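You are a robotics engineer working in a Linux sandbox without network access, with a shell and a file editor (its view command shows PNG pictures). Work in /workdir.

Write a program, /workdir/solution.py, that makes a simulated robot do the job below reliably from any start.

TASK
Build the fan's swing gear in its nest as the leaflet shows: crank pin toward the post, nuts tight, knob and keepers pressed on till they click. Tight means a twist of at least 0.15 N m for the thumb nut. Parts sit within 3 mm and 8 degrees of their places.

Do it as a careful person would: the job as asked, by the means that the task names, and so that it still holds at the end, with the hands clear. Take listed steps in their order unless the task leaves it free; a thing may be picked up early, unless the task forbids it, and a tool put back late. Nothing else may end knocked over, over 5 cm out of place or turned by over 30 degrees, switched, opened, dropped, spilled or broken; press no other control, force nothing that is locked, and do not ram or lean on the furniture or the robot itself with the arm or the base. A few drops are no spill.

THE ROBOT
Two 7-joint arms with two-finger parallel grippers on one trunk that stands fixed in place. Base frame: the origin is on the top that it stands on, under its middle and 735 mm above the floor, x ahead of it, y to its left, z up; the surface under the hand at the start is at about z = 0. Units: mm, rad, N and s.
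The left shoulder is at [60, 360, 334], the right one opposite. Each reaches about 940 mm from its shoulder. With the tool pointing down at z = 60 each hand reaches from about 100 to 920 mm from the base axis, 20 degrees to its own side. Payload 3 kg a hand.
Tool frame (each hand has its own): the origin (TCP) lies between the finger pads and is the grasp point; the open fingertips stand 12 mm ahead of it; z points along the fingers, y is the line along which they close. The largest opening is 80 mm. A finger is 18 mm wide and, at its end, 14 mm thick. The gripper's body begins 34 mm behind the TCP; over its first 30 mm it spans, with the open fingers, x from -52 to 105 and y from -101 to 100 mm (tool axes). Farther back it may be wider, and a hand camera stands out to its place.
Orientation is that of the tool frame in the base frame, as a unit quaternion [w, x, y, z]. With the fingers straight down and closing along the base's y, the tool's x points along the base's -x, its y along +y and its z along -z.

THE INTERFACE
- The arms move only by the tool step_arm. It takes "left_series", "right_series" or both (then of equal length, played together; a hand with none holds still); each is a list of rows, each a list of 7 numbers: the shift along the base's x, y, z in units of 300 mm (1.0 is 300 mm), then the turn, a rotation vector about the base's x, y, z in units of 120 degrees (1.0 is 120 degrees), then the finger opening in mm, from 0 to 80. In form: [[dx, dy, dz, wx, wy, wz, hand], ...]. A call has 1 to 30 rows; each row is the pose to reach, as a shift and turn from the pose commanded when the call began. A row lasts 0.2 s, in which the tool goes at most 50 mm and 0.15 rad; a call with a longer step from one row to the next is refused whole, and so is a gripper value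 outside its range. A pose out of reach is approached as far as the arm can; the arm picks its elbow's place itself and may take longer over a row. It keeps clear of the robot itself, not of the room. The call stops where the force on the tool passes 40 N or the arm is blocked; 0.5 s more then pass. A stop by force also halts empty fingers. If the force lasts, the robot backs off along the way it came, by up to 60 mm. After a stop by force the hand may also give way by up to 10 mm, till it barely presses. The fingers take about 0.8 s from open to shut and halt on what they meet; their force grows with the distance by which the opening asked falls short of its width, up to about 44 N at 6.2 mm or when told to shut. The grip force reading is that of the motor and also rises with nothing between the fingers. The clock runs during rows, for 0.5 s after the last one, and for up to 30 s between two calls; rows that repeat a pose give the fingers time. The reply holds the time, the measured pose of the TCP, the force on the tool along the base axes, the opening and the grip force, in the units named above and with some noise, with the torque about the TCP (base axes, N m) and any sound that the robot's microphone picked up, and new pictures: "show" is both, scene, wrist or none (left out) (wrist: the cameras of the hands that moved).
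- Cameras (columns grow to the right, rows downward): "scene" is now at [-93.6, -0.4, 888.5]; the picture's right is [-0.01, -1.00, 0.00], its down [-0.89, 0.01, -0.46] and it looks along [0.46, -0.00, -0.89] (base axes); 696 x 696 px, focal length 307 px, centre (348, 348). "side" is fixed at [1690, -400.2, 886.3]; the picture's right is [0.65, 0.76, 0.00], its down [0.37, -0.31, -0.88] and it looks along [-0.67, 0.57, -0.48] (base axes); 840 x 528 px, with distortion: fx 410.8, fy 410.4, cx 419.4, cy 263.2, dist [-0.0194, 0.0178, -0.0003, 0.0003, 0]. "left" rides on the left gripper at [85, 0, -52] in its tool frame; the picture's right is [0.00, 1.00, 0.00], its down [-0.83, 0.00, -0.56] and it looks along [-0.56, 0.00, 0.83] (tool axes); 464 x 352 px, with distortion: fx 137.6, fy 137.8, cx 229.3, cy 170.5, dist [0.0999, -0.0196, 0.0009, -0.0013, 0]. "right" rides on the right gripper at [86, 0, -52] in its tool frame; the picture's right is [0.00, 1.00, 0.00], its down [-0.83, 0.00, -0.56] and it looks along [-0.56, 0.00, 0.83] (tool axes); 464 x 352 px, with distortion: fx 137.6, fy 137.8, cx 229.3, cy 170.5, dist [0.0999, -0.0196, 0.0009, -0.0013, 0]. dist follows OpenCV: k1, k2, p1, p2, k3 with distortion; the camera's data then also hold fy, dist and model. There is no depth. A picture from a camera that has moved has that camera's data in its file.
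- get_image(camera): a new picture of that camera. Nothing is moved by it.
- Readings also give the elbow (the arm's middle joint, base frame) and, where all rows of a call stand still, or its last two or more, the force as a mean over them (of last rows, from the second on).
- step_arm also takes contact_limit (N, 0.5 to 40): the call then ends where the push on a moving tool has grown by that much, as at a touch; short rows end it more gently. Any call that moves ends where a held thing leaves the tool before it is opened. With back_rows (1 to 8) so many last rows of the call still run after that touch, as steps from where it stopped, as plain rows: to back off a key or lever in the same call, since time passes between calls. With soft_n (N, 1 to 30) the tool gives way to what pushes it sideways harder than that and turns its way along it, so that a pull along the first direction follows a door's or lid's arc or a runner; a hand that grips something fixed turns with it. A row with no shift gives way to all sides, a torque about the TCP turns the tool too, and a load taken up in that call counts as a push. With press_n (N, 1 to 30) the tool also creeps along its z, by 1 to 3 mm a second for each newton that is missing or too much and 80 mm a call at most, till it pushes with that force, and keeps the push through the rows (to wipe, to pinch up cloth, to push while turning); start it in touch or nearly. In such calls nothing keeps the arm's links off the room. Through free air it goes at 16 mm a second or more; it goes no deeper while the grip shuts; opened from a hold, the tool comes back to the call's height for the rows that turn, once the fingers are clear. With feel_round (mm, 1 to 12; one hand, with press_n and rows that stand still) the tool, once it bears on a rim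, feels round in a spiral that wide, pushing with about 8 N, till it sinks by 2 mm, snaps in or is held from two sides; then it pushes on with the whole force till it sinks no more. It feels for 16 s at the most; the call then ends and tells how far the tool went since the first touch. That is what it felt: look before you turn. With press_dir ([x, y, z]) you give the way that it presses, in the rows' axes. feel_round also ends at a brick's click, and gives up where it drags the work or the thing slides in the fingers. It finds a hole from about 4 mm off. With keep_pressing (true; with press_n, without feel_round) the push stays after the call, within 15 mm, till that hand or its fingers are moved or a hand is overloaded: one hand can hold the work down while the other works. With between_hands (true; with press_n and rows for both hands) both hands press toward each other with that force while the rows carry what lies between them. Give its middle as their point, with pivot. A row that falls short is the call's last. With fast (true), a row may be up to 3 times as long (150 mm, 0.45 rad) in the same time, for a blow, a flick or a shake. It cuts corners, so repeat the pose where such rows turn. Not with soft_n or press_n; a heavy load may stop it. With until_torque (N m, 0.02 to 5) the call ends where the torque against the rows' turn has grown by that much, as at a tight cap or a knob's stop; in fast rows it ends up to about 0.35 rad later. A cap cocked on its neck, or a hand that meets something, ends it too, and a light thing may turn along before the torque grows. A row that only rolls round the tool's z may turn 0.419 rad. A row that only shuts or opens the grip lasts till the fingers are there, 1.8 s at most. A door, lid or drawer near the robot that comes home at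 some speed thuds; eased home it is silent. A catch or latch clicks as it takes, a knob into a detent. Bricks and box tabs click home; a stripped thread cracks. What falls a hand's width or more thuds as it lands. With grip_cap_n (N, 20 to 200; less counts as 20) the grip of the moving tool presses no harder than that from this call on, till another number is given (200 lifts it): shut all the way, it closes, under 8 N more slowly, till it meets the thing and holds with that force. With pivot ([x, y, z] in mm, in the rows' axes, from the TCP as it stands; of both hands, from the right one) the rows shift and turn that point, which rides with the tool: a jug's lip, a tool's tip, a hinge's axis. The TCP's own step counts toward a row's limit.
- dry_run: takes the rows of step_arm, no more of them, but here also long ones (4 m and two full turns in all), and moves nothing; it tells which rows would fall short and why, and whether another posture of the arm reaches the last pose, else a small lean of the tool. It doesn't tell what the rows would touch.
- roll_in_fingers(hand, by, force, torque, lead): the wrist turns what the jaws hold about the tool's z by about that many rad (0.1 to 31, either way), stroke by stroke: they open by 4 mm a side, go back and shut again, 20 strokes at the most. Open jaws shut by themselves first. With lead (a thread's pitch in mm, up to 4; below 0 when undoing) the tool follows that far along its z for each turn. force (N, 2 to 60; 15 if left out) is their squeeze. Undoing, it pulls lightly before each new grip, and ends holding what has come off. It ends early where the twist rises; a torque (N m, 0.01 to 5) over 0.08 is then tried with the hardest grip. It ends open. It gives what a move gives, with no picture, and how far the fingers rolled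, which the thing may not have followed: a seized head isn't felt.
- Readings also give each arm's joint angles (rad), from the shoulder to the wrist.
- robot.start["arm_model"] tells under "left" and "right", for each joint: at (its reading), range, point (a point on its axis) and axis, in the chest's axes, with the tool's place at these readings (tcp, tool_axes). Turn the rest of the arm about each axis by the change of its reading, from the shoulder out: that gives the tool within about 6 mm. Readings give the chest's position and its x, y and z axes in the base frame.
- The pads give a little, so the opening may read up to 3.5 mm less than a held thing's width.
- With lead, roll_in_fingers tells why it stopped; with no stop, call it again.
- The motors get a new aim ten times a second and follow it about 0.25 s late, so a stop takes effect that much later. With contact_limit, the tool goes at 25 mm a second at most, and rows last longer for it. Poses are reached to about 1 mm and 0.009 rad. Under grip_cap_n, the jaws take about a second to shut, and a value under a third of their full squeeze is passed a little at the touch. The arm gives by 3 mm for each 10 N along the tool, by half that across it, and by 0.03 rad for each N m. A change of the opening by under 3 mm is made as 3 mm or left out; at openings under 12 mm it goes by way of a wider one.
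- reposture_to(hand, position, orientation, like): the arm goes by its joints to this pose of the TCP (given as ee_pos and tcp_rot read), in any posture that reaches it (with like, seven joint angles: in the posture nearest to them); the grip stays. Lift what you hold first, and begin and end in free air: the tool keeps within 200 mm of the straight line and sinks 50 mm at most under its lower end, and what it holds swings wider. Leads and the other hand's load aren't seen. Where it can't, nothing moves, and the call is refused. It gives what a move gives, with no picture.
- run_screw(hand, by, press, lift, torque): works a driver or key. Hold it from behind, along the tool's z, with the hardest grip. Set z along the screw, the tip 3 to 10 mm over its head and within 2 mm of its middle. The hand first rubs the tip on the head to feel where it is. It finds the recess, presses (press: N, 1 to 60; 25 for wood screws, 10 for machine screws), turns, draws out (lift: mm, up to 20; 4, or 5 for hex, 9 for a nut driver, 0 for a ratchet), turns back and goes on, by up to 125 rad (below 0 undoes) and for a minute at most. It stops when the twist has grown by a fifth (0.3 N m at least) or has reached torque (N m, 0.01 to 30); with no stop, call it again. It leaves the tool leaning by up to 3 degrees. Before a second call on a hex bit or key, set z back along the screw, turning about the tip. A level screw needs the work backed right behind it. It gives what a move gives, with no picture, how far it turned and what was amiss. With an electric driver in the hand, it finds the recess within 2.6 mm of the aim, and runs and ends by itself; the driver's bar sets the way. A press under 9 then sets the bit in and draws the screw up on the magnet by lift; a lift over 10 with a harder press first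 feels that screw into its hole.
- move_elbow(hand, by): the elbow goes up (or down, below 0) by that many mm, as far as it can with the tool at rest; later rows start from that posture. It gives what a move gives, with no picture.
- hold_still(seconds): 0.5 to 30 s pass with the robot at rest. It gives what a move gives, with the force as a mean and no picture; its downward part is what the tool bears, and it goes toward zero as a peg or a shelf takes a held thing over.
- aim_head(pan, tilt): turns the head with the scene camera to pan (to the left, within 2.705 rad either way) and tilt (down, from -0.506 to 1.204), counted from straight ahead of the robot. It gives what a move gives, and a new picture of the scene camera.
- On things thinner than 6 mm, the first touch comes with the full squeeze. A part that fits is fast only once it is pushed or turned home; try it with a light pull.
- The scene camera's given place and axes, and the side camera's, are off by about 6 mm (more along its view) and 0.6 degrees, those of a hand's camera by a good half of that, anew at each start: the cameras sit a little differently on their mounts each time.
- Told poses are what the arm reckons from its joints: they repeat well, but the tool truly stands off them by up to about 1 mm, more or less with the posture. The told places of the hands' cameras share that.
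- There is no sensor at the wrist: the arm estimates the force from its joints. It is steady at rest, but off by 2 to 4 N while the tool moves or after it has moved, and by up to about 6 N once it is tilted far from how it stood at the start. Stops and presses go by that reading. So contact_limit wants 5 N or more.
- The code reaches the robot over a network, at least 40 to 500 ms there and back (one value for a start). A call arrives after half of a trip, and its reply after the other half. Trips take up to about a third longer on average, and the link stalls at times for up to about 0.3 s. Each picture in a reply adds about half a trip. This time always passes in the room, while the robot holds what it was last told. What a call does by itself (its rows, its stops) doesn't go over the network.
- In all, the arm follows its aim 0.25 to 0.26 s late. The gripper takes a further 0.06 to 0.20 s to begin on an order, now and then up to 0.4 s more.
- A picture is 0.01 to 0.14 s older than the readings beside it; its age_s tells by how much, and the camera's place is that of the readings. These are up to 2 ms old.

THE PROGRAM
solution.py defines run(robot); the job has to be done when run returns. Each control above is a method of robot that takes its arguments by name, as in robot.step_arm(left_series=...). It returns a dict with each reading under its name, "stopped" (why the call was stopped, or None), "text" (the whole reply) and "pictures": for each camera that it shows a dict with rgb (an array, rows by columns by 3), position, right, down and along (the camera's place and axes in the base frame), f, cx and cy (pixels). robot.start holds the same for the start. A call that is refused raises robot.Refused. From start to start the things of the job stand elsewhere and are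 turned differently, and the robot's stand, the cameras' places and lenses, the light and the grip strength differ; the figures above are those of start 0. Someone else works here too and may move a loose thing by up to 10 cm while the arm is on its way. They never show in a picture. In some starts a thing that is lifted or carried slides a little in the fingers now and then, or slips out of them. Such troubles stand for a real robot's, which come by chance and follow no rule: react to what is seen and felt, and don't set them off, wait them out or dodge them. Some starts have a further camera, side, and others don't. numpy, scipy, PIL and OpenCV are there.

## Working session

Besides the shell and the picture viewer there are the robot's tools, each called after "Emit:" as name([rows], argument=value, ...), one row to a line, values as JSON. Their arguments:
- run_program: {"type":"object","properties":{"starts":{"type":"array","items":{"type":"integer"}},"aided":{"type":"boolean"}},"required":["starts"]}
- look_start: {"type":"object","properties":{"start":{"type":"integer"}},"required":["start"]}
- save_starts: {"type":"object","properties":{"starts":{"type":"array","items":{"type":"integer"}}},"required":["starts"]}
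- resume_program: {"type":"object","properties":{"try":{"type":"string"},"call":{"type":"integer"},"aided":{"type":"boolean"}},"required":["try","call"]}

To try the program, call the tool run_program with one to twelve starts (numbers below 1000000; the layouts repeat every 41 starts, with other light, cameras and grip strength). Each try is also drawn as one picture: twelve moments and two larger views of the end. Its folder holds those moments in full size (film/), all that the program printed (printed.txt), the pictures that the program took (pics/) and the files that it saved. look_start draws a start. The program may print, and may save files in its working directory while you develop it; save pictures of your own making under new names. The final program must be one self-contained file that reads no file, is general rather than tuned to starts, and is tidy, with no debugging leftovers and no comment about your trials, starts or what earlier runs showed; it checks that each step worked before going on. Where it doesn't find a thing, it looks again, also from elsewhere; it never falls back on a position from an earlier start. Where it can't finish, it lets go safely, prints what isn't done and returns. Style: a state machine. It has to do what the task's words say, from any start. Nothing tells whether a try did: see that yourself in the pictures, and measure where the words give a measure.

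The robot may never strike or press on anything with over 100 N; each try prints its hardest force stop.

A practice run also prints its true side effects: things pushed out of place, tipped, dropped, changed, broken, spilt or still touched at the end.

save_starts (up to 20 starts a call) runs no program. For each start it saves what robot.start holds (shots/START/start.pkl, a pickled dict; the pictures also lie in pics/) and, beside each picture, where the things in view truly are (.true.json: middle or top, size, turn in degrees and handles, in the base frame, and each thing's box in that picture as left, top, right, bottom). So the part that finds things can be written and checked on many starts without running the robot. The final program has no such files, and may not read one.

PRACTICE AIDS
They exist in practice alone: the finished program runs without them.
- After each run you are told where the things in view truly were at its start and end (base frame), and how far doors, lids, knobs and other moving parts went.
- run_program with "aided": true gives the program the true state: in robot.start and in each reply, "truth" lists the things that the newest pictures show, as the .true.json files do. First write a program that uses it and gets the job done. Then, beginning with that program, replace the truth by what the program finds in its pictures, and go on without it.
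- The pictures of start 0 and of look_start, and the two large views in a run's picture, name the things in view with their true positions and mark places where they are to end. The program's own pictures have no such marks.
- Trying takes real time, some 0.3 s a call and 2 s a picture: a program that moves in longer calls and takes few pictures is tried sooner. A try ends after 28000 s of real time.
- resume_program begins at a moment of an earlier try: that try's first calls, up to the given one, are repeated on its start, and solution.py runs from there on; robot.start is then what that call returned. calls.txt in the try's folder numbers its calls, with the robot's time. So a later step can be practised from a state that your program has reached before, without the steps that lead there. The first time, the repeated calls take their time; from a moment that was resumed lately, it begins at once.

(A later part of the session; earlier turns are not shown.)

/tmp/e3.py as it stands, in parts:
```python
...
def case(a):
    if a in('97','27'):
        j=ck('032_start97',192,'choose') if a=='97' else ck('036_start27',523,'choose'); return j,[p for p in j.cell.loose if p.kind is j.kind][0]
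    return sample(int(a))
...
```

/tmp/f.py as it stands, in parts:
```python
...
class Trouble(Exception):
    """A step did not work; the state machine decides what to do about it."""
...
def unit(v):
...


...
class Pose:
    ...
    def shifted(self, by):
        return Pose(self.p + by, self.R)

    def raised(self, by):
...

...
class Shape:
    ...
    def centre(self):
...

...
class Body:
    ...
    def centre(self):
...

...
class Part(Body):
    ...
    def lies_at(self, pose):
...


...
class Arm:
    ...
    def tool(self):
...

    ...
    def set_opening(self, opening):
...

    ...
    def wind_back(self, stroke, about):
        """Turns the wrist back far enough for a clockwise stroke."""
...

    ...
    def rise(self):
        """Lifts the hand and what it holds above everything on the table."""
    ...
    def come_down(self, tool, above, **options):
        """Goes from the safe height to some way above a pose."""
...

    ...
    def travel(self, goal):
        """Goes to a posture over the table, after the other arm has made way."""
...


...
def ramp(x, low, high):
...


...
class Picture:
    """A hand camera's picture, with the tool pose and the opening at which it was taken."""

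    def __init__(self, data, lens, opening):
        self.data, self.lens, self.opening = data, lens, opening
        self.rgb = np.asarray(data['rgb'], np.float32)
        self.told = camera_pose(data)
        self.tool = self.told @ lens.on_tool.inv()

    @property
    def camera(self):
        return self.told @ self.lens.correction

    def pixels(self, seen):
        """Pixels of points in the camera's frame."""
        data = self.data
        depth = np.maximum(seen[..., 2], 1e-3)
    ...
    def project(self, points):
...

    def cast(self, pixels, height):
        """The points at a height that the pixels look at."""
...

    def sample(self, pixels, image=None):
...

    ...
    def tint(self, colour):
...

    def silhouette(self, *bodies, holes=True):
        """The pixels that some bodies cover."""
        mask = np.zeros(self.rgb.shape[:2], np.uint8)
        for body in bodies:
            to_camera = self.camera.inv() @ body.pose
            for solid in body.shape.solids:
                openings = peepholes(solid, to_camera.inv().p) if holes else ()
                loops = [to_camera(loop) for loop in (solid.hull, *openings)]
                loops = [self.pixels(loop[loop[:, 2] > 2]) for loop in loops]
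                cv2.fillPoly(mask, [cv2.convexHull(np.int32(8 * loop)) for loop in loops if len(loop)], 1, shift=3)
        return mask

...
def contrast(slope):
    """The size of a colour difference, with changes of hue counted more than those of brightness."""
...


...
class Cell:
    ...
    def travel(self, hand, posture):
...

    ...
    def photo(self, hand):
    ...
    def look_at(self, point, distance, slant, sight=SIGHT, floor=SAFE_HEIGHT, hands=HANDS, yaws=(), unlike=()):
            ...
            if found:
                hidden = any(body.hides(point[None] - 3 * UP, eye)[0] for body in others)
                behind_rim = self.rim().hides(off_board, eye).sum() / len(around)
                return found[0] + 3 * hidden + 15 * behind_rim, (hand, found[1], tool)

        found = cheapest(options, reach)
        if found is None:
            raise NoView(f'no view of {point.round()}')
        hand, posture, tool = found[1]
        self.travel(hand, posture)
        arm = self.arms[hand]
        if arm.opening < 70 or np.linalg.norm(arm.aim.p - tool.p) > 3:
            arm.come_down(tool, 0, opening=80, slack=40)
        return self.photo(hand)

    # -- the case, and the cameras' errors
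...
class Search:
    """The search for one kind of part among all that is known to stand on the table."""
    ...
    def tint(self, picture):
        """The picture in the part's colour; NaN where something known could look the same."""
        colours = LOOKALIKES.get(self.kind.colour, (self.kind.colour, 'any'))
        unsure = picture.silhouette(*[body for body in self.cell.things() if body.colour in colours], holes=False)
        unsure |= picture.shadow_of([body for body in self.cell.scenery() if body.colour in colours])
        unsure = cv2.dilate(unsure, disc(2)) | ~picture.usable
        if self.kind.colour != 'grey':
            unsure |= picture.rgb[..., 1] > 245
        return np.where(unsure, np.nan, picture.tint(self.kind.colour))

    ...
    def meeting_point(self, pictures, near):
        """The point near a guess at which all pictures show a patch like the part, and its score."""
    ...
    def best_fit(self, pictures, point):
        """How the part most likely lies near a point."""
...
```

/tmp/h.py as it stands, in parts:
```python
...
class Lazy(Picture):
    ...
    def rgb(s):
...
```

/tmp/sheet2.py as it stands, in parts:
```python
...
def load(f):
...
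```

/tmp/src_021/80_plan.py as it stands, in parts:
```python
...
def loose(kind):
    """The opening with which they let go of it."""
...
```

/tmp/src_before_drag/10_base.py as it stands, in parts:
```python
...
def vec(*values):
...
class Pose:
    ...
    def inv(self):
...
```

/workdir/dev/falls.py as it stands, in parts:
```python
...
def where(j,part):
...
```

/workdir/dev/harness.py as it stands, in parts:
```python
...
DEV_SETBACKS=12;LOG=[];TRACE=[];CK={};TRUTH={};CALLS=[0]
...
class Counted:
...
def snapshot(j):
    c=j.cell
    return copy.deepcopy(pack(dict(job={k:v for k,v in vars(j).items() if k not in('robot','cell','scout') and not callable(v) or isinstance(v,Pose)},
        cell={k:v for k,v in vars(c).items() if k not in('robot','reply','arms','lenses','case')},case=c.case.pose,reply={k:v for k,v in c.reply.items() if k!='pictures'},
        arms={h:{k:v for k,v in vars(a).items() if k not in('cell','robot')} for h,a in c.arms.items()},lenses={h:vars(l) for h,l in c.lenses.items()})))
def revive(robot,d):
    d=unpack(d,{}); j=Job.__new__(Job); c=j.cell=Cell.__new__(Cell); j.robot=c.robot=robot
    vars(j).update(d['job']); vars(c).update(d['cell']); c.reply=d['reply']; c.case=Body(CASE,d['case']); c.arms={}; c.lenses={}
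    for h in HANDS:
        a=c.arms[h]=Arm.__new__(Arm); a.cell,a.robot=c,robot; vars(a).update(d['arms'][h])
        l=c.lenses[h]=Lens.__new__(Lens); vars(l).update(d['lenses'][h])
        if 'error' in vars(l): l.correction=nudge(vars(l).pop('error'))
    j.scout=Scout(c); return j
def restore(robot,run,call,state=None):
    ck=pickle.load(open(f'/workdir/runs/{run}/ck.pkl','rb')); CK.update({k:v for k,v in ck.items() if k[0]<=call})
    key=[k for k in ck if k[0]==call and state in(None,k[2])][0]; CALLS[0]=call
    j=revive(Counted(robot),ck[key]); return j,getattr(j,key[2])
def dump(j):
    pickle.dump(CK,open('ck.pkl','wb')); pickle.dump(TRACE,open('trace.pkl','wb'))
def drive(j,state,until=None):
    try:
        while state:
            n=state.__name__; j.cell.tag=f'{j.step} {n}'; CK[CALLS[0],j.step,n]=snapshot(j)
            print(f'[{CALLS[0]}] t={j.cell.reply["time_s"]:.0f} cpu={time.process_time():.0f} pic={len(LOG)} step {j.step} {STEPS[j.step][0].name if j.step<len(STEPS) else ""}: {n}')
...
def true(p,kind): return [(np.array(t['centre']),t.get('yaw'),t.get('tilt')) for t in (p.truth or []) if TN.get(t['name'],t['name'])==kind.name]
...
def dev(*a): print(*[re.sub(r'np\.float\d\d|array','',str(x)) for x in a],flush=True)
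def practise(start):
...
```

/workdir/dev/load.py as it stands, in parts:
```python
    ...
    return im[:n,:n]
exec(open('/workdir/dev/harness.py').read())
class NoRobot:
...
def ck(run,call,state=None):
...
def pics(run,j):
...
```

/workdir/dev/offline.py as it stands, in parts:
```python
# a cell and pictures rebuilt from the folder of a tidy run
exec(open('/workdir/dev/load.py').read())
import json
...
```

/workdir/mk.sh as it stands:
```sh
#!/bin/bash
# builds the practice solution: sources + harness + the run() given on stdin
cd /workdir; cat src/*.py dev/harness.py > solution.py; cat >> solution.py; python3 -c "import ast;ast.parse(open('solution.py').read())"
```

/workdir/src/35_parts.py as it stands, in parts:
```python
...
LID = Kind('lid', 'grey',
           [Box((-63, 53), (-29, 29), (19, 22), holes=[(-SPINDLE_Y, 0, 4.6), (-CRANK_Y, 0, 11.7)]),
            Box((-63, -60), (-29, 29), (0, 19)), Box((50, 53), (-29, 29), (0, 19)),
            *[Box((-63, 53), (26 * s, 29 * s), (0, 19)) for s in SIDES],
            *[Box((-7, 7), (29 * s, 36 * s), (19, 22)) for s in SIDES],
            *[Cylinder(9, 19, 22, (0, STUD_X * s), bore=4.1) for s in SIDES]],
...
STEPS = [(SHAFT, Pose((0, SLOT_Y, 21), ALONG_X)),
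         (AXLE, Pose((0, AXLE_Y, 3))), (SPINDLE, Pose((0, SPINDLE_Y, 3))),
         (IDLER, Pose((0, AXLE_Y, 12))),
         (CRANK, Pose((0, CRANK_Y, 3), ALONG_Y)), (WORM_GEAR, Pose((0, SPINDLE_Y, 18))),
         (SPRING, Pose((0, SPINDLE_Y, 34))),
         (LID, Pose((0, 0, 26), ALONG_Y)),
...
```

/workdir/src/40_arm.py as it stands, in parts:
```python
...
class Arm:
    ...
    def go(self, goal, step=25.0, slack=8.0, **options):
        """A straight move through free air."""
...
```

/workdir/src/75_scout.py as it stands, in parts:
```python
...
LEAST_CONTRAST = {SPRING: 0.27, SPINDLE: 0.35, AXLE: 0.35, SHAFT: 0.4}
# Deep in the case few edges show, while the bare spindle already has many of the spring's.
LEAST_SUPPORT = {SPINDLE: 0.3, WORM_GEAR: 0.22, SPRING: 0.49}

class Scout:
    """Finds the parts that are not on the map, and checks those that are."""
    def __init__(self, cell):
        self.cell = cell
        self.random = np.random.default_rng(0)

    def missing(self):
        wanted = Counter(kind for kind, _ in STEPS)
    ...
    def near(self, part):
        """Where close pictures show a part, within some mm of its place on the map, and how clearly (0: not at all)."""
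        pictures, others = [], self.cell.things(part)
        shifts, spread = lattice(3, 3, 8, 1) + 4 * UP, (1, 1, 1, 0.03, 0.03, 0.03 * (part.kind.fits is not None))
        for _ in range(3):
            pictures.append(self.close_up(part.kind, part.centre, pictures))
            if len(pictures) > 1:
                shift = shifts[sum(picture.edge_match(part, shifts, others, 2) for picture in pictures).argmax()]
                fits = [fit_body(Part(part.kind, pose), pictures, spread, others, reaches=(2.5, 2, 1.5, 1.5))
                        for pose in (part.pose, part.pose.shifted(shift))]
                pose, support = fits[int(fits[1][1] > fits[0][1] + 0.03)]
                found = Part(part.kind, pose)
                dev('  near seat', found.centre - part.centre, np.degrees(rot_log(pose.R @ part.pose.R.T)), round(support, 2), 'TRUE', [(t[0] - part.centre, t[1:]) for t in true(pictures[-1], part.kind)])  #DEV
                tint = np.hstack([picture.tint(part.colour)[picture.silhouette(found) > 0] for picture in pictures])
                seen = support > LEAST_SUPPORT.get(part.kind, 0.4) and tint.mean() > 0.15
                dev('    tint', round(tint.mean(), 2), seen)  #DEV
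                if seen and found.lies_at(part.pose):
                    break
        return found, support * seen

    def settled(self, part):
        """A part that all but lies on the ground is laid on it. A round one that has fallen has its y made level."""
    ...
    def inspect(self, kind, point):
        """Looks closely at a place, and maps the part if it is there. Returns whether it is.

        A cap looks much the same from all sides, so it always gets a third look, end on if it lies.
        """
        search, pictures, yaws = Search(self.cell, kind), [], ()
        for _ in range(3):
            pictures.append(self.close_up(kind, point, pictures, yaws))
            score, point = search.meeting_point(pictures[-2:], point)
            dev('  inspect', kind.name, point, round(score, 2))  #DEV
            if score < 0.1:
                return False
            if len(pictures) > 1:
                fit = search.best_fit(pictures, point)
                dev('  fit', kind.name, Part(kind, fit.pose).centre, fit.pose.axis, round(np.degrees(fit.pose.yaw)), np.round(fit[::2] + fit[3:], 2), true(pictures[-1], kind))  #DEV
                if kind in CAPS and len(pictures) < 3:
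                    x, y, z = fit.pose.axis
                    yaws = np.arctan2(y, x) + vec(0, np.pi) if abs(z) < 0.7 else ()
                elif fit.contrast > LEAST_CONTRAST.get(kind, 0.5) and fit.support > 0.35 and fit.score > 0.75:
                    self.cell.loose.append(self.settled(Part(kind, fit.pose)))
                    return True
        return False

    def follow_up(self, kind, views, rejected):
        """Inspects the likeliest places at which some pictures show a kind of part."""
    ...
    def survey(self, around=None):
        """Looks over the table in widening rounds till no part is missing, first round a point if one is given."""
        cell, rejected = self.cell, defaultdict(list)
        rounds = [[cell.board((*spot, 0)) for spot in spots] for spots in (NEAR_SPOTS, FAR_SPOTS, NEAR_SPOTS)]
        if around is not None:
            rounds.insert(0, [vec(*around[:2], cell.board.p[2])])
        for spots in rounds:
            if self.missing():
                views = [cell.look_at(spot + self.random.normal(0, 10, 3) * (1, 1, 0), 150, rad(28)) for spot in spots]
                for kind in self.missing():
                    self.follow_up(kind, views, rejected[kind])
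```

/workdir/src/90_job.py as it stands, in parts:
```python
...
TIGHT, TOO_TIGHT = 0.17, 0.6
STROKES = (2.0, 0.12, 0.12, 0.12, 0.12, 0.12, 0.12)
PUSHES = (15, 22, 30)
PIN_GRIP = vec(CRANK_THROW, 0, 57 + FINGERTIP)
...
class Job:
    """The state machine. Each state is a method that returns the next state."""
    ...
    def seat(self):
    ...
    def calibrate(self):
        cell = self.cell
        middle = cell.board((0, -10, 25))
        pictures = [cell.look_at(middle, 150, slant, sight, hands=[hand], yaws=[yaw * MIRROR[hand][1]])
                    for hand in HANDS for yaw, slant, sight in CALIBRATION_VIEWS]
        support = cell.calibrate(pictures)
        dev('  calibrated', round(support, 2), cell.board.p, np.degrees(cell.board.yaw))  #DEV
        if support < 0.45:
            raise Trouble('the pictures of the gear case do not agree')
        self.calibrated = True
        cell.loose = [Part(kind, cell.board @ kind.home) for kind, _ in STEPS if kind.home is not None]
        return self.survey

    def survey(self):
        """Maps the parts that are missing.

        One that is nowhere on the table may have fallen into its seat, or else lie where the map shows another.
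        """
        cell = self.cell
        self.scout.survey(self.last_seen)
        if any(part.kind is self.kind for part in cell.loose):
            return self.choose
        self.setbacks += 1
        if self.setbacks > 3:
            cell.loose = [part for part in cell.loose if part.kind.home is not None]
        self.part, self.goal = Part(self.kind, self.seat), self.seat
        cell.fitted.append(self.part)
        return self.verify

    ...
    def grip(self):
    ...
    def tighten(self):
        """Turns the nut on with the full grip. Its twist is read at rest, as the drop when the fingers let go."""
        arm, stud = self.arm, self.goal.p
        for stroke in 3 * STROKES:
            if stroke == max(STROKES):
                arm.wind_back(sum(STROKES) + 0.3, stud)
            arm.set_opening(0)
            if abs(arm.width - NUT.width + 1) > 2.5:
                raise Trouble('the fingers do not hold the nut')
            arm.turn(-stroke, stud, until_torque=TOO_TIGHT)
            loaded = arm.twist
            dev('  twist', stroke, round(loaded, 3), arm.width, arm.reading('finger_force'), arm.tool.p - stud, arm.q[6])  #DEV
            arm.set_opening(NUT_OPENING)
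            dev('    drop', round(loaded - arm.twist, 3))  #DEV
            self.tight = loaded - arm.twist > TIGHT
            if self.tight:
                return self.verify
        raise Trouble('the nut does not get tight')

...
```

```bash
cd /workdir && python3 - <<'E'
def sub(p,a,b):
    s=open(p).read(); assert s.count(a)==1,(p,a,s.count(a)); open(p,'w').write(s.replace(a,b))
sub('src/50_vision.py','''    """A hand camera's picture, with the tool pose and the opening at which it was taken."""

''','''    """A hand camera's picture, with the tool pose and the opening at which it was taken.

    view: the hand, posture and pose from which to take it again. before: the picture that this one repeats.
    """

    view = before = None

''')
sub('src/50_vision.py','''    def silhouette(self''','''    def changes(self, height):
        """How much each pixel differs from the picture before, for things at about a height."""
        rows, columns = self.rgb.shape[:2]
        points = self.cast(np.mgrid[:rows, :columns][::-1].transpose(1, 2, 0), height)
        old = self.before.sample(self.before.project(points).reshape(rows, columns, 2))
        new, old = (np.log(cv2.GaussianBlur(rgb, (0, 0), 0.8).clip(0) + 15) for rgb in (self.rgb, old))
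        return ramp(contrast(new - old), 0.06, 0.2)

    def silhouette(self''')
sub('src/60_cell.py','''        hand, posture, tool = found[1]
        self.travel(hand, posture)
        arm = self.arms[hand]
        if arm.opening < 70 or np.linalg.norm(arm.aim.p - tool.p) > 3:
            arm.come_down(tool, 0, opening=80, slack=40)
        return self.photo(hand)
''','''        return self.look_from(*found[1])

    def look_from(self, hand, posture, tool, before=None):
        self.travel(hand, posture)
        arm = self.arms[hand]
        if arm.opening < 70 or np.linalg.norm(arm.aim.p - tool.p) > 3:
            arm.come_down(tool, 0, opening=80, slack=40)
        picture = self.photo(hand)
        picture.view, picture.before = (hand, posture, tool), before
        return picture
''')
sub('src/70_find.py','''        """The picture in the part's colour; NaN where something known could look the same."""
''','''        """The picture in the part's colour; NaN where something known could look the same.

        In a repeated picture only that counts which has changed.
        """
        if picture.before:
            new = picture.tint(self.kind.colour) * picture.changes(self.cell.case.centre[2])
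            return np.where(picture.usable, new, np.nan)
''')
sub('src/75_scout.py','''        self.random = np.random.default_rng(0)
''','''        self.random = np.random.default_rng(0)
        self.case_pictures = []
''')
sub('src/75_scout.py','''                if seen and found.lies_at(part.pose):
                    break
''','''                if seen and found.lies_at(part.pose):
                    self.case_pictures = pictures
                    break
''')
sub('src/75_scout.py','''                elif fit.contrast > LEAST_CONTRAST.get(kind, 0.5) and fit.support > 0.35 and fit.score > 0.75:
                    self.cell.loose.append(self.settled(Part(kind, fit.pose)))
                    return True
        return False
''','''                elif self.maps(kind, fit):
                    return True
        return False

    def maps(self, kind, fit):
        """Puts a part on the map if it was fitted well enough. Returns whether it was."""
        good = fit.contrast > LEAST_CONTRAST.get(kind, 0.5) and fit.support > 0.35 and fit.score > 0.75
        if good:
            self.cell.loose.append(self.settled(Part(kind, fit.pose)))
        return good

    def search_case(self, kind):
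        """Looks for a part that has fallen on the case, by what has changed since the last one was fitted."""
        cell, search = self.cell, Search(self.cell, kind)
        pictures = [cell.look_from(*picture.view, picture) for picture in self.case_pictures]
        score, point = max((search.meeting_point(pictures, cell.board((0, y, 0))) for y in (-70, -10, 50)),
                           key=lambda pair: pair[0])
        dev('  on case', kind.name, point, round(score, 2), [(p.n, p.before.n) for p in pictures], true(pictures[-1], kind))  #DEV
        if score > 0.1:
            fit = search.best_fit(pictures, point)
            dev('  fit on case', kind.name, Part(kind, fit.pose).centre, fit.pose.axis, round(np.degrees(fit.pose.yaw)), np.round(fit[::2] + fit[3:], 2))  #DEV
            self.maps(kind, fit)
''')
sub('src/75_scout.py','''                for kind in self.missing():
                    self.follow_up(kind, views, rejected[kind])
''','''                for kind in self.missing():
                    self.follow_up(kind, views, rejected[kind])
                if around is not None and spots is rounds[0]:
                    for kind in self.missing():
                        self.search_case(kind)
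''')
sub('src/75_scout.py','WORM_GEAR: 0.22','WORM_GEAR: 0.18')
sub('src/90_job.py','''        self.calibrated = True
''','''        self.calibrated, self.scout.case_pictures = True, pictures[-3:]
''')
sub('src/90_job.py','''STROKES = (2.0, 0.12, 0.12, 0.12, 0.12, 0.12, 0.12)
''','''# The fingers twist hardest on the knurl's corners, so each round of short strokes starts at another angle.
STROKES = [(first, *6 * [0.12]) for first in (2.0, 2.035, 2.07)]
''')
sub('src/90_job.py','''        for stroke in 3 * STROKES:
            if stroke == max(STROKES):
                arm.wind_back(sum(STROKES) + 0.3, stud)
            arm.set_opening(0)
''','''        for stroke in np.ravel(STROKES):
            if stroke > 1:
                arm.wind_back(sum(STROKES[0]) + 0.3, stud)
            arm.set_opening(0)
''')
sub('src/90_job.py','''        self.scout.survey(self.last_seen)
        if any(''','''        self.scout.survey(self.last_seen)
        cell.loose = [part for part in cell.loose if not (part.kind is self.kind and part.lies_at(self.seat))]
        if any(''')
E
./final.sh /tmp/f.py; sed -n '/def survey/,$p' src/75_scout.py
```

```text
  2436  13992 117494 /tmp/f.py
    def survey(self, around=None):
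        """Looks over the table in widening rounds till no part is missing, first round a point if one is given."""
        cell, rejected = self.cell, defaultdict(list)
        rounds = [[cell.board((*spot, 0)) for spot in spots] for spots in (NEAR_SPOTS, FAR_SPOTS, NEAR_SPOTS)]
        if around is not None:
            rounds.insert(0, [vec(*around[:2], cell.board.p[2])])
        for spots in rounds:
            if self.missing():
                views = [cell.look_at(spot + self.random.normal(0, 10, 3) * (1, 1, 0), 150, rad(28)) for spot in spots]
                for kind in self.missing():
                    self.follow_up(kind, views, rejected[kind])
                if around is not None and spots is rounds[0]:
                    for kind in self.missing():
                        self.search_case(kind)
```

```bash
cd /workdir && cat > dev/run_case.py <<'E'
def run(robot):
    rng=np.random.default_rng(int(abs(robot.start['left_ee_pos'][0]*10)+abs(robot.start['right_ee_pos'][1]*1000)))
    first=rng.choice([0,0,2,4,6,7,7,10])
    DROP={i for i,(k,_) in enumerate(STEPS) if i>=first and rng.random()<({'grey':0.9}.get(k.colour,0.3))}
    plain=Job.carry
    def carry(s):
        if s.step in DROP and s.plan.to_seat:
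            DROP.discard(s.step); c=s.cell; c.travel(s.plan.hand,s.plan.place_posture); a=s.arm
            tool=s.plan.goal@s.held.inv(); h=rng.uniform(0,2*np.pi)
            if rng.random()<0.8:
                way=unit(c.board((0,-10,0))-s.seat.p+rng.normal(0,25,3))*(1,1,0)
                a.go(a.aim.shifted(unit(way)*rng.uniform(8,35)),slack=50,hold=1)
            else: a.go(tool.raised(s.kind.entry+12).shifted(2.5*vec(np.cos(h),np.sin(h),0)),slack=50,hold=1)
            dev('  DROP',s.kind.name,(a.tool@s.held).p-s.seat.p); a.set_opening(min(s.plan.grip.width+14,80)); a.rise(); a.set_opening(0); a.opening=0
            raise Trouble('dropped on purpose')
        return plain(s)
    Job.carry=carry
    global DEV_SETBACKS; DEV_SETBACKS=5
    def start():
        j=Job(Counted(robot)); print('DROPS',DROP); return j,j.find_case,lambda j,n: not DROP and n=='next_step'
    practise(start)
E
python3 - <<'E'
p='/workdir/dev/harness.py'; s=open(p).read()
s=s.replace("case=c.case.pose,reply=","case=c.case.pose,views=[(p.n,p.view) for p in j.scout.case_pictures],reply=")
s=s.replace("    j.scout=Scout(c); return j\n","    j.scout=Scout(c); j.scout.old_views=d.get('views',[]); return j\n")
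s=s.replace("""    j=revive(Counted(robot),ck[key]); return j""","""    j=revive(Counted(robot),ck[key])
    if j.scout.old_views:
        f=open(f'/workdir/runs/{run}/log.pkl','rb'); E=[]
        while f.peek(1): E.append(pickle.load(f))
        for n,view in j.scout.old_views:
            e=E[n]; p=Picture({**e['data'],'rgb':cv2.imdecode(e['data']['rgb'],1)},j.cell.lenses[e['hand']],e['opening']); p.n,p.view=n,view; j.scout.case_pictures.append(p)
    return j""")
open(p,'w').write(s)
E
./mk.sh < dev/run_case.py; cat > /tmp/l3.py <<'E'
exec(open('/workdir/dev/load.py').read())
j=ck('041_start423',338,'survey'); P=pics('041_start423',j)
print([(p.n,p.tag) for p in P[76:83]])
a,b=P[84],P[114]; a.before=b; t=time.time(); d=a.changes(45); print(d.dtype,d.shape,time.time()-t); print(Search(j.cell,LID).tint(a).dtype)
cv2.imwrite('/tmp/o.png',np.hstack([a.rgb[...,::-1],np.dstack([d*255]*3)]))
E
python3 /tmp/l3.py
```

```text
[(76, '6 align'), (77, '6 align'), (78, '6 verify'), (79, '6 verify'), (80, '7 approach'), (81, '7 grip'), (82, '7 survey')]
float32 (352, 464) 0.059722900390625
float32
[ WARN:0@0.408] global loadsave.cpp:1063 imwrite_ Unsupported depth image for selected encoder is fallbacked to CV_8U.
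```

Emit:
run_program(starts=[451,452,453,454,455,456,457,458,459,464], aided=true)

```text
start 451: the program ran to its end; ended at 1521 s after 713 calls; force stops 0; side effects: none; picture: runs/042_start451/film.png
truly, at the start (base frame, mm): worm shaft middle [294.0, 220.0, 26.0], turned -90.0 degrees; clutch spindle middle [270.0, 300.0, 44.0], turned -90.0 degrees; idler gear middle [428.0, 297.0, 23.0], turned 142.0 degrees; crank gear middle [338.0, 314.0, 44.0], turned -12.0 degrees; worm gear middle [417.0, 244.0, 20.0], turned 165.0 degrees; gear case lid middle [430.0, -175.0, 23.0], turned -90.0 degrees; swing link middle [335.0, -150.0, 23.0], turned -90.0 degrees; thumb nut middle [259.0, -103.0, 19.0], turned -156.0 degrees; thumb nut middle [140.0, -249.0, 7.0], turned 85.0 degrees; pull knob middle [204.0, -385.0, 9.0], turned 158.0 degrees; link keeper middle [477.0, -273.0, 18.0], turned -108.0 degrees; link keeper middle [331.0, -378.0, 6.0], turned -165.0 degrees; swing gear leaflet middle [632.0, 50.0, 133.0], turned -90.0 degrees; gear case middle [360.0, 32.0, 45.0], turned -90.0 degrees; swing gear board middle [360.0, 50.0, 14.0], turned -90.0 degrees
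truly, at the end (base frame, mm): worm shaft middle [354.0, 100.0, 33.0], turned -90.0 degrees; clutch spindle middle [360.0, 82.0, 47.0], turned -70.0 degrees; idler gear middle [360.0, 56.0, 35.0], turned 112.0 degrees; crank gear middle [360.0, 26.0, 47.0], turned -89.0 degrees; worm gear middle [360.0, 81.0, 38.0], turned -155.0 degrees; clutch spring middle [360.0, 82.0, 51.0], turned 76.0 degrees; gear case lid middle [361.0, 48.0, 65.0], turned -90.0 degrees; swing link middle [335.0, -150.0, 23.0], turned -90.0 degrees; thumb nut middle [259.0, -103.0, 19.0], turned -156.0 degrees; thumb nut middle [140.0, -249.0, 7.0], turned 85.0 degrees; pull knob middle [204.0, -385.0, 9.0], turned 158.0 degrees; link keeper middle [477.0, -273.0, 18.0], turned -108.0 degrees; link keeper middle [331.0, -378.0, 6.0], turned -165.0 degrees
step 7 t 1521 cpu 198 MB 416 ['7 dropped on purpose', 'e lid is not in its seat', 'e lid is not in its seat', 'gave up']

start 452: the program ran to its end; ended at 1937 s after 890 calls; force stops 0; side effects: none; picture: runs/042_start452/film.png
truly, at the start (base frame, mm): worm shaft middle [294.0, 120.0, 26.0], turned -90.0 degrees; clutch spindle middle [270.0, 200.0, 44.0], turned -90.0 degrees; idler gear middle [405.0, 319.0, 23.0], turned 19.0 degrees; crank gear middle [361.0, 212.0, 44.0], turned -36.0 degrees; worm gear middle [499.0, 28.0, 20.0], turned -34.0 degrees; gear case lid middle [430.0, -275.0, 23.0], turned -90.0 degrees; swing link middle [335.0, -250.0, 23.0], turned -90.0 degrees; thumb nut middle [238.0, -245.0, 19.0], turned -55.0 degrees; pull knob middle [189.0, -345.0, 9.0], turned 80.0 degrees; link keeper middle [416.0, -363.0, 18.0], turned 66.0 degrees; swing gear leaflet middle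 [632.0, -50.0, 133.0], turned -90.0 degrees; gear case middle [360.0, -68.0, 45.0], turned -90.0 degrees; swing gear board middle [360.0, -50.0, 14.0], turned -90.0 degrees
truly, at the end (base frame, mm): worm shaft middle [355.0, 0.0, 33.0], turned -90.0 degrees; clutch spindle middle [360.0, -18.0, 47.0], turned 147.0 degrees; idler axle middle [360.0, -44.0, 35.0], turned -88.0 degrees; idler gear middle [352.0, -67.0, 35.0], turned 39.0 degrees; crank gear middle [361.0, 212.0, 44.0], turned -36.0 degrees; worm gear middle [499.0, 28.0, 20.0], turned -34.0 degrees; gear case lid middle [440.0, -190.0, 23.0], turned -150.0 degrees; swing link middle [471.0, -168.0, 36.0], turned -91.0 degrees; thumb nut middle [238.0, -245.0, 19.0], turned -56.0 degrees; pull knob middle [189.0, -345.0, 9.0], turned 80.0 degrees
step 3 t 1937 cpu 522 MB 428 ['0 dropped on purpose', '2 dropped on purpose', '3 dropped on purpose', '3 the lid is not where it was', 'gave up']

start 453: the program ran to its end; ended at 2024 s after 830 calls; force stops 0; side effects: none; picture: runs/042_start453/film.png
truly, at the start (base frame, mm): worm shaft middle [294.0, 220.0, 26.0], turned -90.0 degrees; idler gear middle [312.0, 381.0, 23.0], turned 56.0 degrees; crank gear middle [374.0, 417.0, 44.0], turned 178.0 degrees; worm gear middle [460.0, 112.0, 20.0], turned -115.0 degrees; gear case lid middle [437.0, -215.0, 23.0], turned -100.0 degrees; swing link middle [335.0, -150.0, 23.0], turned -90.0 degrees; thumb nut middle [299.0, -178.0, 19.0], turned -117.0 degrees; thumb nut middle [134.0, -216.0, 7.0], turned -6.0 degrees; pull knob middle [249.0, -337.0, 21.0], turned 39.0 degrees; link keeper middle [413.0, -361.0, 18.0], turned -166.0 degrees; link keeper middle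 [440.0, -315.0, 18.0], turned 27.0 degrees; swing gear leaflet middle [632.0, 50.0, 133.0], turned -90.0 degrees; gear case middle [360.0, 32.0, 45.0], turned -90.0 degrees; swing gear board middle [360.0, 50.0, 14.0], turned -90.0 degrees
truly, at the end (base frame, mm): worm shaft middle [354.0, 101.0, 33.0], turned -91.0 degrees; clutch spindle middle [360.0, 82.0, 47.0], turned -82.0 degrees; idler gear middle [360.0, 56.0, 35.0], turned 55.0 degrees; crank gear middle [359.0, 26.0, 47.0], turned -89.0 degrees; gear case lid middle [361.0, 56.0, 49.0], turned -91.0 degrees; swing link middle [373.0, 0.0, 63.0], turned -98.0 degrees; thumb nut middle [401.0, 50.0, 66.0], turned -150.0 degrees; thumb nut middle [319.0, 51.0, 66.0], turned 84.0 degrees; pull knob middle [249.0, -337.0, 21.0], turned 39.0 degrees
step 10 t 2024 cpu 164 MB 428 ['10 dropped on purpose', '10 the right arm did not get through: out of reach', 'he link is not in its seat', 'he link is not in its seat', 'gave up']

start 454: the program ran to its end; ended at 2123 s after 995 calls; force stops 0; side effects: none; picture: runs/042_start454/film.png
truly, at the start (base frame, mm): worm shaft middle [294.0, 220.0, 26.0], turned -90.0 degrees; clutch spindle middle [270.0, 300.0, 44.0], turned -90.0 degrees; idler gear middle [318.0, 417.0, 23.0], turned -174.0 degrees; crank gear middle [463.0, 345.0, 44.0], turned -14.0 degrees; worm gear middle [414.0, -83.0, 20.0], turned -154.0 degrees; gear case lid middle [435.0, -239.0, 23.0], turned 78.0 degrees; swing link middle [335.0, -150.0, 23.0], turned -90.0 degrees; thumb nut middle [212.0, -133.0, 19.0], turned 38.0 degrees; thumb nut middle [192.0, -261.0, 11.0], turned 148.0 degrees; pull knob middle [241.0, -353.0, 21.0], turned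 69.0 degrees; link keeper middle [415.0, -362.0, 18.0], turned -178.0 degrees; link keeper middle [423.0, -331.0, 18.0], turned 97.0 degrees; swing gear leaflet middle [632.0, 50.0, 133.0], turned -90.0 degrees; gear case middle [360.0, 32.0, 45.0], turned -90.0 degrees; swing gear board middle [360.0, 50.0, 14.0], turned -90.0 degrees
truly, at the end (base frame, mm): worm shaft middle [355.0, 101.0, 33.0], turned -90.0 degrees; clutch spindle middle [360.0, 82.0, 47.0], turned -71.0 degrees; idler gear middle [361.0, 56.0, 35.0], turned -85.0 degrees; crank gear middle [360.0, 27.0, 47.0], turned -88.0 degrees; gear case lid middle [361.0, 56.0, 49.0], turned -91.0 degrees; swing link middle [360.0, -9.0, 67.0], turned 90.0 degrees; thumb nut middle [401.0, 50.0, 66.0], turned 26.0 degrees; thumb nut middle [319.0, 51.0, 66.0], turned -137.0 degrees; pull knob middle [343.0, 44.0, 70.0], turned 161.0 degrees; link keeper middle [415.0, -362.0, 18.0], turned -178.0 degrees; link keeper middle [423.0, -331.0, 18.0], turned 97.0 degrees
step 11 t 2123 cpu 255 MB 429 ['10 dropped on purpose', '11 dropped on purpose', 'he pull knob is not in its seat', 'he pull knob is not in its seat', 'gave up']

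start 455: the program ran to its end; ended at 2826 s after 2470 calls; force stops 0; side effects: none; picture: runs/042_start455/film.png
truly, at the start (base frame, mm): worm shaft middle [245.0, 270.0, 26.0], turned -90.0 degrees; clutch spindle middle [220.0, 350.0, 44.0], turned -90.0 degrees; idler gear middle [389.0, 441.0, 23.0], turned -169.0 degrees; crank gear middle [269.0, 400.0, 44.0], turned 152.0 degrees; worm gear middle [424.0, 153.0, 20.0], turned -7.0 degrees; gear case lid middle [359.0, -300.0, 23.0], turned 93.0 degrees; swing link middle [285.0, -100.0, 23.0], turned -90.0 degrees; thumb nut middle [234.0, -49.0, 19.0], turned 103.0 degrees; thumb nut middle [59.0, -223.0, 7.0], turned -36.0 degrees; pull knob middle [206.0, -209.0, 21.0], turned -132.0 degrees; link keeper middle [409.0, -189.0, 18.0], turned 47.0 degrees; link keeper middle [363.0, -122.0, 18.0], turned 102.0 degrees; swing gear leaflet middle [582.0, 100.0, 133.0], turned -90.0 degrees; gear case middle [310.0, 82.0, 45.0], turned -90.0 degrees
truly, at the end (base frame, mm): worm shaft middle [304.0, 144.0, 38.0], turned 143.0 degrees; clutch spindle middle [220.0, 350.0, 44.0], turned -90.0 degrees; idler axle middle [220.0, 420.0, 32.0], turned -90.0 degrees; idler gear middle [389.0, 441.0, 23.0], turned -169.0 degrees; crank gear middle [269.0, 400.0, 44.0], turned 152.0 degrees; worm gear middle [424.0, 153.0, 20.0], turned -7.0 degrees; gear case lid middle [359.0, -300.0, 23.0], turned 93.0 degrees; swing link middle [285.0, -100.0, 23.0], turned -90.0 degrees; thumb nut middle [234.0, -49.0, 19.0], turned 103.0 degrees; thumb nut middle [59.0, -223.0, 7.0], turned -36.0 degrees; pull knob middle [206.0, -209.0, 21.0], turned -132.0 degrees; link keeper middle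 [409.0, -189.0, 18.0], turned 47.0 degrees; link keeper middle [316.0, -163.0, 18.0], turned 100.0 degrees; swing gear board middle [310.0, 100.0, 14.0], turned -90.0 degrees; gear case middle [310.0, 82.0, 45.0], turned -90.0 degrees; speed switch board middle [123.0, 157.0, -154.0], turned -90.0 degrees
Refused: it found no way there; nothing moved

During handling of the above exception, another exception occurred:

Traceback (most recent call last):
Refused: it found no way there; nothing moved

During handling of the above exception, another exception occurred:

Traceback (most recent call last):
Refused: it found no way there; nothing moved

During handling of the above exception, another exception occurred:

Traceback (most recent call last):
Refused: it found no way there; nothing moved

During handling of the above exception, another exception occurred:

Traceback (most recent call last):
Refused: it found no way there; nothing moved

During handling of the above exception, another exception occurred:

Traceback (most recent call last):
Refused: it found no way there; nothing moved

During handling of the above exception, another exception occurred:

Traceback (most recent call last):
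RecursionError: maximum recursion depth exceeded
step 0 t 2825 cpu 173 MB 370 ['0 dropped on purpose', '0 the left arm did not get through: out of reach', 'e worm shaft is not in its seat']

start 456: the program ran to its end; ended at 1688 s after 743 calls; force stops 0; side effects: none; picture: runs/042_start456/film.png
truly, at the start (base frame, mm): worm shaft middle [295.0, 220.0, 26.0], turned -90.0 degrees; clutch spindle middle [270.0, 300.0, 44.0], turned -90.0 degrees; idler axle middle [270.0, 370.0, 32.0], turned -90.0 degrees; idler gear middle [495.0, 351.0, 23.0], turned -116.0 degrees; crank gear middle [323.0, 329.0, 44.0], turned -113.0 degrees; worm gear middle [482.0, 144.0, 20.0], turned 64.0 degrees; gear case lid middle [455.0, -177.0, 23.0], turned 74.0 degrees; swing link middle [335.0, -150.0, 23.0], turned -90.0 degrees; thumb nut middle [153.0, -77.0, 7.0], turned -1.0 degrees; thumb nut middle [279.0, -277.0, 19.0], turned -15.0 degrees; pull knob middle [164.0, -237.0, 9.0], turned -10.0 degrees; link keeper middle [404.0, -368.0, 18.0], turned -141.0 degrees; link keeper middle [376.0, -291.0, 18.0], turned 149.0 degrees; swing gear leaflet middle [634.0, 38.0, 133.0], turned -90.0 degrees; gear case middle [360.0, 32.0, 45.0], turned -90.0 degrees; swing gear board middle [360.0, 50.0, 14.0], turned -90.0 degrees
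truly, at the end (base frame, mm): worm shaft middle [354.0, 100.0, 33.0], turned -90.0 degrees; clutch spindle middle [358.0, 81.0, 47.0], turned -71.0 degrees; idler gear middle [360.0, 56.0, 35.0], turned -115.0 degrees; crank gear middle [359.0, 24.0, 47.0], turned -94.0 degrees; worm gear middle [358.0, 81.0, 38.0], turned -6.0 degrees; gear case lid middle [399.0, 68.0, 47.0], turned -78.0 degrees; swing link middle [335.0, -150.0, 23.0], turned -90.0 degrees; thumb nut middle [153.0, -77.0, 7.0], turned -1.0 degrees; thumb nut middle [279.0, -277.0, 19.0], turned -15.0 degrees; pull knob middle [164.0, -237.0, 9.0], turned -10.0 degrees; link keeper middle [404.0, -368.0, 18.0], turned -141.0 degrees; link keeper middle [376.0, -291.0, 18.0], turned 149.0 degrees
step 7 t 1688 cpu 259 MB 418 ['7 dropped on purpose', 'e lid is not in its seat', 'e lid is not in its seat', 'gave up']

start 457: the program ran to its end; ended at 1721 s after 801 calls; force stops 0; side effects: none; picture: runs/042_start457/film.png
truly, at the start (base frame, mm): worm shaft middle [244.0, 270.0, 26.0], turned -90.0 degrees; clutch spindle middle [220.0, 350.0, 44.0], turned -90.0 degrees; idler gear middle [277.0, 364.0, 23.0], turned 25.0 degrees; crank gear middle [419.0, 322.0, 44.0], turned 134.0 degrees; worm gear middle [412.0, 129.0, 20.0], turned 179.0 degrees; clutch spring middle [132.0, -101.0, 5.0], turned 139.0 degrees; gear case lid middle [320.0, -340.0, 19.0], turned -5.0 degrees; swing link middle [285.0, -100.0, 23.0], turned -90.0 degrees; thumb nut middle [155.0, -148.0, 19.0], turned 107.0 degrees; thumb nut middle [-3.0, -190.0, 7.0], turned -35.0 degrees; pull knob middle [180.0, -247.0, 21.0], turned 59.0 degrees; link keeper middle [317.0, -217.0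, 18.0], turned 115.0 degrees; link keeper middle [345.0, -253.0, 18.0], turned -113.0 degrees; swing gear leaflet middle [590.0, 111.0, 133.0], turned -90.0 degrees
truly, at the end (base frame, mm): worm shaft middle [304.0, 151.0, 33.0], turned -90.0 degrees; clutch spindle middle [310.0, 132.0, 47.0], turned 166.0 degrees; idler gear middle [309.0, 106.0, 35.0], turned 23.0 degrees; crank gear middle [310.0, 74.0, 49.0], turned 157.0 degrees; worm gear middle [412.0, 129.0, 20.0], turned 179.0 degrees; clutch spring middle [132.0, -101.0, 5.0], turned 139.0 degrees; gear case lid middle [320.0, -340.0, 19.0], turned -5.0 degrees; swing link middle [285.0, -100.0, 23.0], turned -90.0 degrees; thumb nut middle [155.0, -148.0, 19.0], turned 107.0 degrees; thumb nut middle [-3.0, -190.0, 7.0], turned -35.0 degrees; pull knob middle [180.0, -247.0, 21.0], turned 59.0 degrees; link keeper middle [317.0, -217.0, 18.0], turned 115.0 degrees; link keeper middle [345.0, -253.0, 18.0], turned -113.0 degrees
step 4 t 1721 cpu 221 MB 385 ['0 the right arm was stopped: stopped (right hand):', '2 dropped on purpose', '4 dropped on purpose', 'e crank gear is not in its seat', 'e crank gear is not in its seat', '4 no way for the right arm', 'gave up']

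start 458: the program ran to its end; ended at 1499 s after 739 calls; force stops 0; side effects: none; picture: runs/042_start458/film.png
truly, at the start (base frame, mm): worm shaft middle [294.0, 220.0, 26.0], turned -90.0 degrees; clutch spindle middle [270.0, 300.0, 44.0], turned -90.0 degrees; idler gear middle [360.0, 358.0, 23.0], turned 158.0 degrees; crank gear middle [447.0, 409.0, 44.0], turned -88.0 degrees; worm gear middle [444.0, -75.0, 20.0], turned -130.0 degrees; clutch spring middle [299.0, -317.0, 17.0], turned 13.0 degrees; gear case lid middle [442.0, -210.0, 23.0], turned 12.0 degrees; swing link middle [335.0, -150.0, 23.0], turned -90.0 degrees; thumb nut middle [214.0, -189.0, 19.0], turned -153.0 degrees; thumb nut middle [276.0, -361.0, 19.0], turned -111.0 degrees; pull knob middle [176.0, -283.0, 9.0], turned -154.0 degrees; link keeper middle [420.0, -307.0, 18.0], turned -4.0 degrees; link keeper middle [343.0, -363.0, 18.0], turned -103.0 degrees; swing gear leaflet middle [632.0, 50.0, 133.0], turned -90.0 degrees; gear case middle [360.0, 32.0, 45.0], turned -90.0 degrees; swing gear board middle [360.0, 50.0, 14.0], turned -90.0 degrees
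truly, at the end (base frame, mm): worm shaft middle [354.0, 101.0, 33.0], turned -90.0 degrees; clutch spindle middle [360.0, 82.0, 47.0], turned -81.0 degrees; idler gear middle [360.0, 56.0, 35.0], turned 124.0 degrees; crank gear middle [369.0, 25.0, 49.0], turned -97.0 degrees; worm gear middle [444.0, -75.0, 20.0], turned -130.0 degrees; gear case lid middle [442.0, -210.0, 23.0], turned 12.0 degrees; swing link middle [335.0, -150.0, 23.0], turned -90.0 degrees; thumb nut middle [214.0, -189.0, 19.0], turned -153.0 degrees; thumb nut middle [276.0, -361.0, 19.0], turned -111.0 degrees; pull knob middle [176.0, -283.0, 9.0], turned -154.0 degrees
step 4 t 1499 cpu 182 MB 407 ['4 dropped on purpose', 'e crank gear is not in its seat', 'e crank gear is not in its seat', 'gave up']

start 459: the program ran to its end; ended at 1641 s after 821 calls; force stops 0; side effects: none; picture: runs/042_start459/film.png
truly, at the start (base frame, mm): worm shaft middle [294.0, 220.0, 26.0], turned -90.0 degrees; clutch spindle middle [270.0, 300.0, 44.0], turned -90.0 degrees; idler gear middle [467.0, 354.0, 23.0], turned 21.0 degrees; crank gear middle [370.0, 380.0, 44.0], turned 9.0 degrees; worm gear middle [505.0, 76.0, 20.0], turned -163.0 degrees; clutch spring middle [287.0, -219.0, 17.0], turned -128.0 degrees; gear case lid middle [430.0, -175.0, 23.0], turned -90.0 degrees; swing link middle [335.0, -150.0, 23.0], turned -90.0 degrees; thumb nut middle [221.0, -176.0, 19.0], turned -11.0 degrees; thumb nut middle [209.0, -355.0, 19.0], turned -19.0 degrees; pull knob middle [251.0, -337.0, 21.0], turned 135.0 degrees; link keeper middle [422.0, -338.0, 18.0], turned -67.0 degrees; link keeper middle [416.0, -303.0, 18.0], turned -122.0 degrees; swing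 gear leaflet middle [638.0, 41.0, 133.0], turned -90.0 degrees; gear case middle [360.0, 32.0, 45.0], turned -90.0 degrees; swing gear board middle [360.0, 50.0, 14.0], turned -90.0 degrees
truly, at the end (base frame, mm): worm shaft middle [354.0, 100.0, 33.0], turned -90.0 degrees; clutch spindle middle [360.0, 81.0, 47.0], turned -81.0 degrees; idler gear middle [360.0, 55.0, 35.0], turned 22.0 degrees; crank gear middle [360.0, 26.0, 47.0], turned -91.0 degrees; worm gear middle [360.0, 82.0, 38.0], turned 127.0 degrees; gear case lid middle [430.0, -175.0, 23.0], turned -90.0 degrees; swing link middle [335.0, -150.0, 23.0], turned -90.0 degrees; thumb nut middle [221.0, -176.0, 19.0], turned -11.0 degrees; thumb nut middle [209.0, -355.0, 19.0], turned -19.0 degrees; pull knob middle [251.0, -337.0, 21.0], turned 135.0 degrees
step 6 t 1641 cpu 267 MB 429 ['4 dropped on purpose', '6 dropped on purpose', 'e clutch spring is not in its seat', 'e clutch spring is not in its seat', 'gave up']

start 464: the program ran to its end; ended at 1037 s after 498 calls; force stops 0; side effects: none; picture: runs/042_start464/film.png
truly, at the start (base frame, mm): worm shaft middle [294.0, 220.0, 26.0], turned -90.0 degrees; clutch spindle middle [270.0, 300.0, 44.0], turned -90.0 degrees; idler gear middle [337.0, 334.0, 23.0], turned -14.0 degrees; crank gear middle [415.0, 276.0, 44.0], turned -59.0 degrees; worm gear middle [482.0, 242.0, 20.0], turned -88.0 degrees; gear case lid middle [490.0, -237.0, 23.0], turned 93.0 degrees; swing link middle [335.0, -150.0, 23.0], turned -90.0 degrees; thumb nut middle [202.0, -147.0, 19.0], turned -147.0 degrees; thumb nut middle [176.0, -231.0, 7.0], turned -31.0 degrees; pull knob middle [225.0, -293.0, 21.0],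 turned 20.0 degrees; link keeper middle [390.0, -377.0, 6.0], turned -116.0 degrees; link keeper middle [387.0, -304.0, 18.0], turned 1.0 degrees; swing gear leaflet middle [632.0, 50.0, 133.0], turned -90.0 degrees; gear case middle [360.0, 32.0, 45.0], turned -90.0 degrees; swing gear board middle [360.0, 50.0, 14.0], turned -90.0 degrees
truly, at the end (base frame, mm): worm shaft middle [354.0, 101.0, 33.0], turned -90.0 degrees; clutch spindle middle [360.0, 82.0, 47.0], turned -71.0 degrees; idler gear middle [360.0, 57.0, 35.0], turned 6.0 degrees; crank gear middle [364.0, 34.0, 53.0], turned -81.0 degrees; worm gear middle [482.0, 242.0, 20.0], turned -88.0 degrees; gear case lid middle [490.0, -237.0, 23.0], turned 93.0 degrees; swing link middle [335.0, -150.0, 23.0], turned -90.0 degrees; thumb nut middle [202.0, -147.0, 19.0], turned -147.0 degrees; thumb nut middle [176.0, -231.0, 7.0], turned -31.0 degrees; pull knob middle [225.0, -293.0, 21.0], turned 21.0 degrees
step 4 t 1036 cpu 117 MB 414 ['4 dropped on purpose', 'e crank gear is not in its seat', '4 the right arm did not get through: out of reach', 'e crank gear is not in its seat', 'gave up']
```

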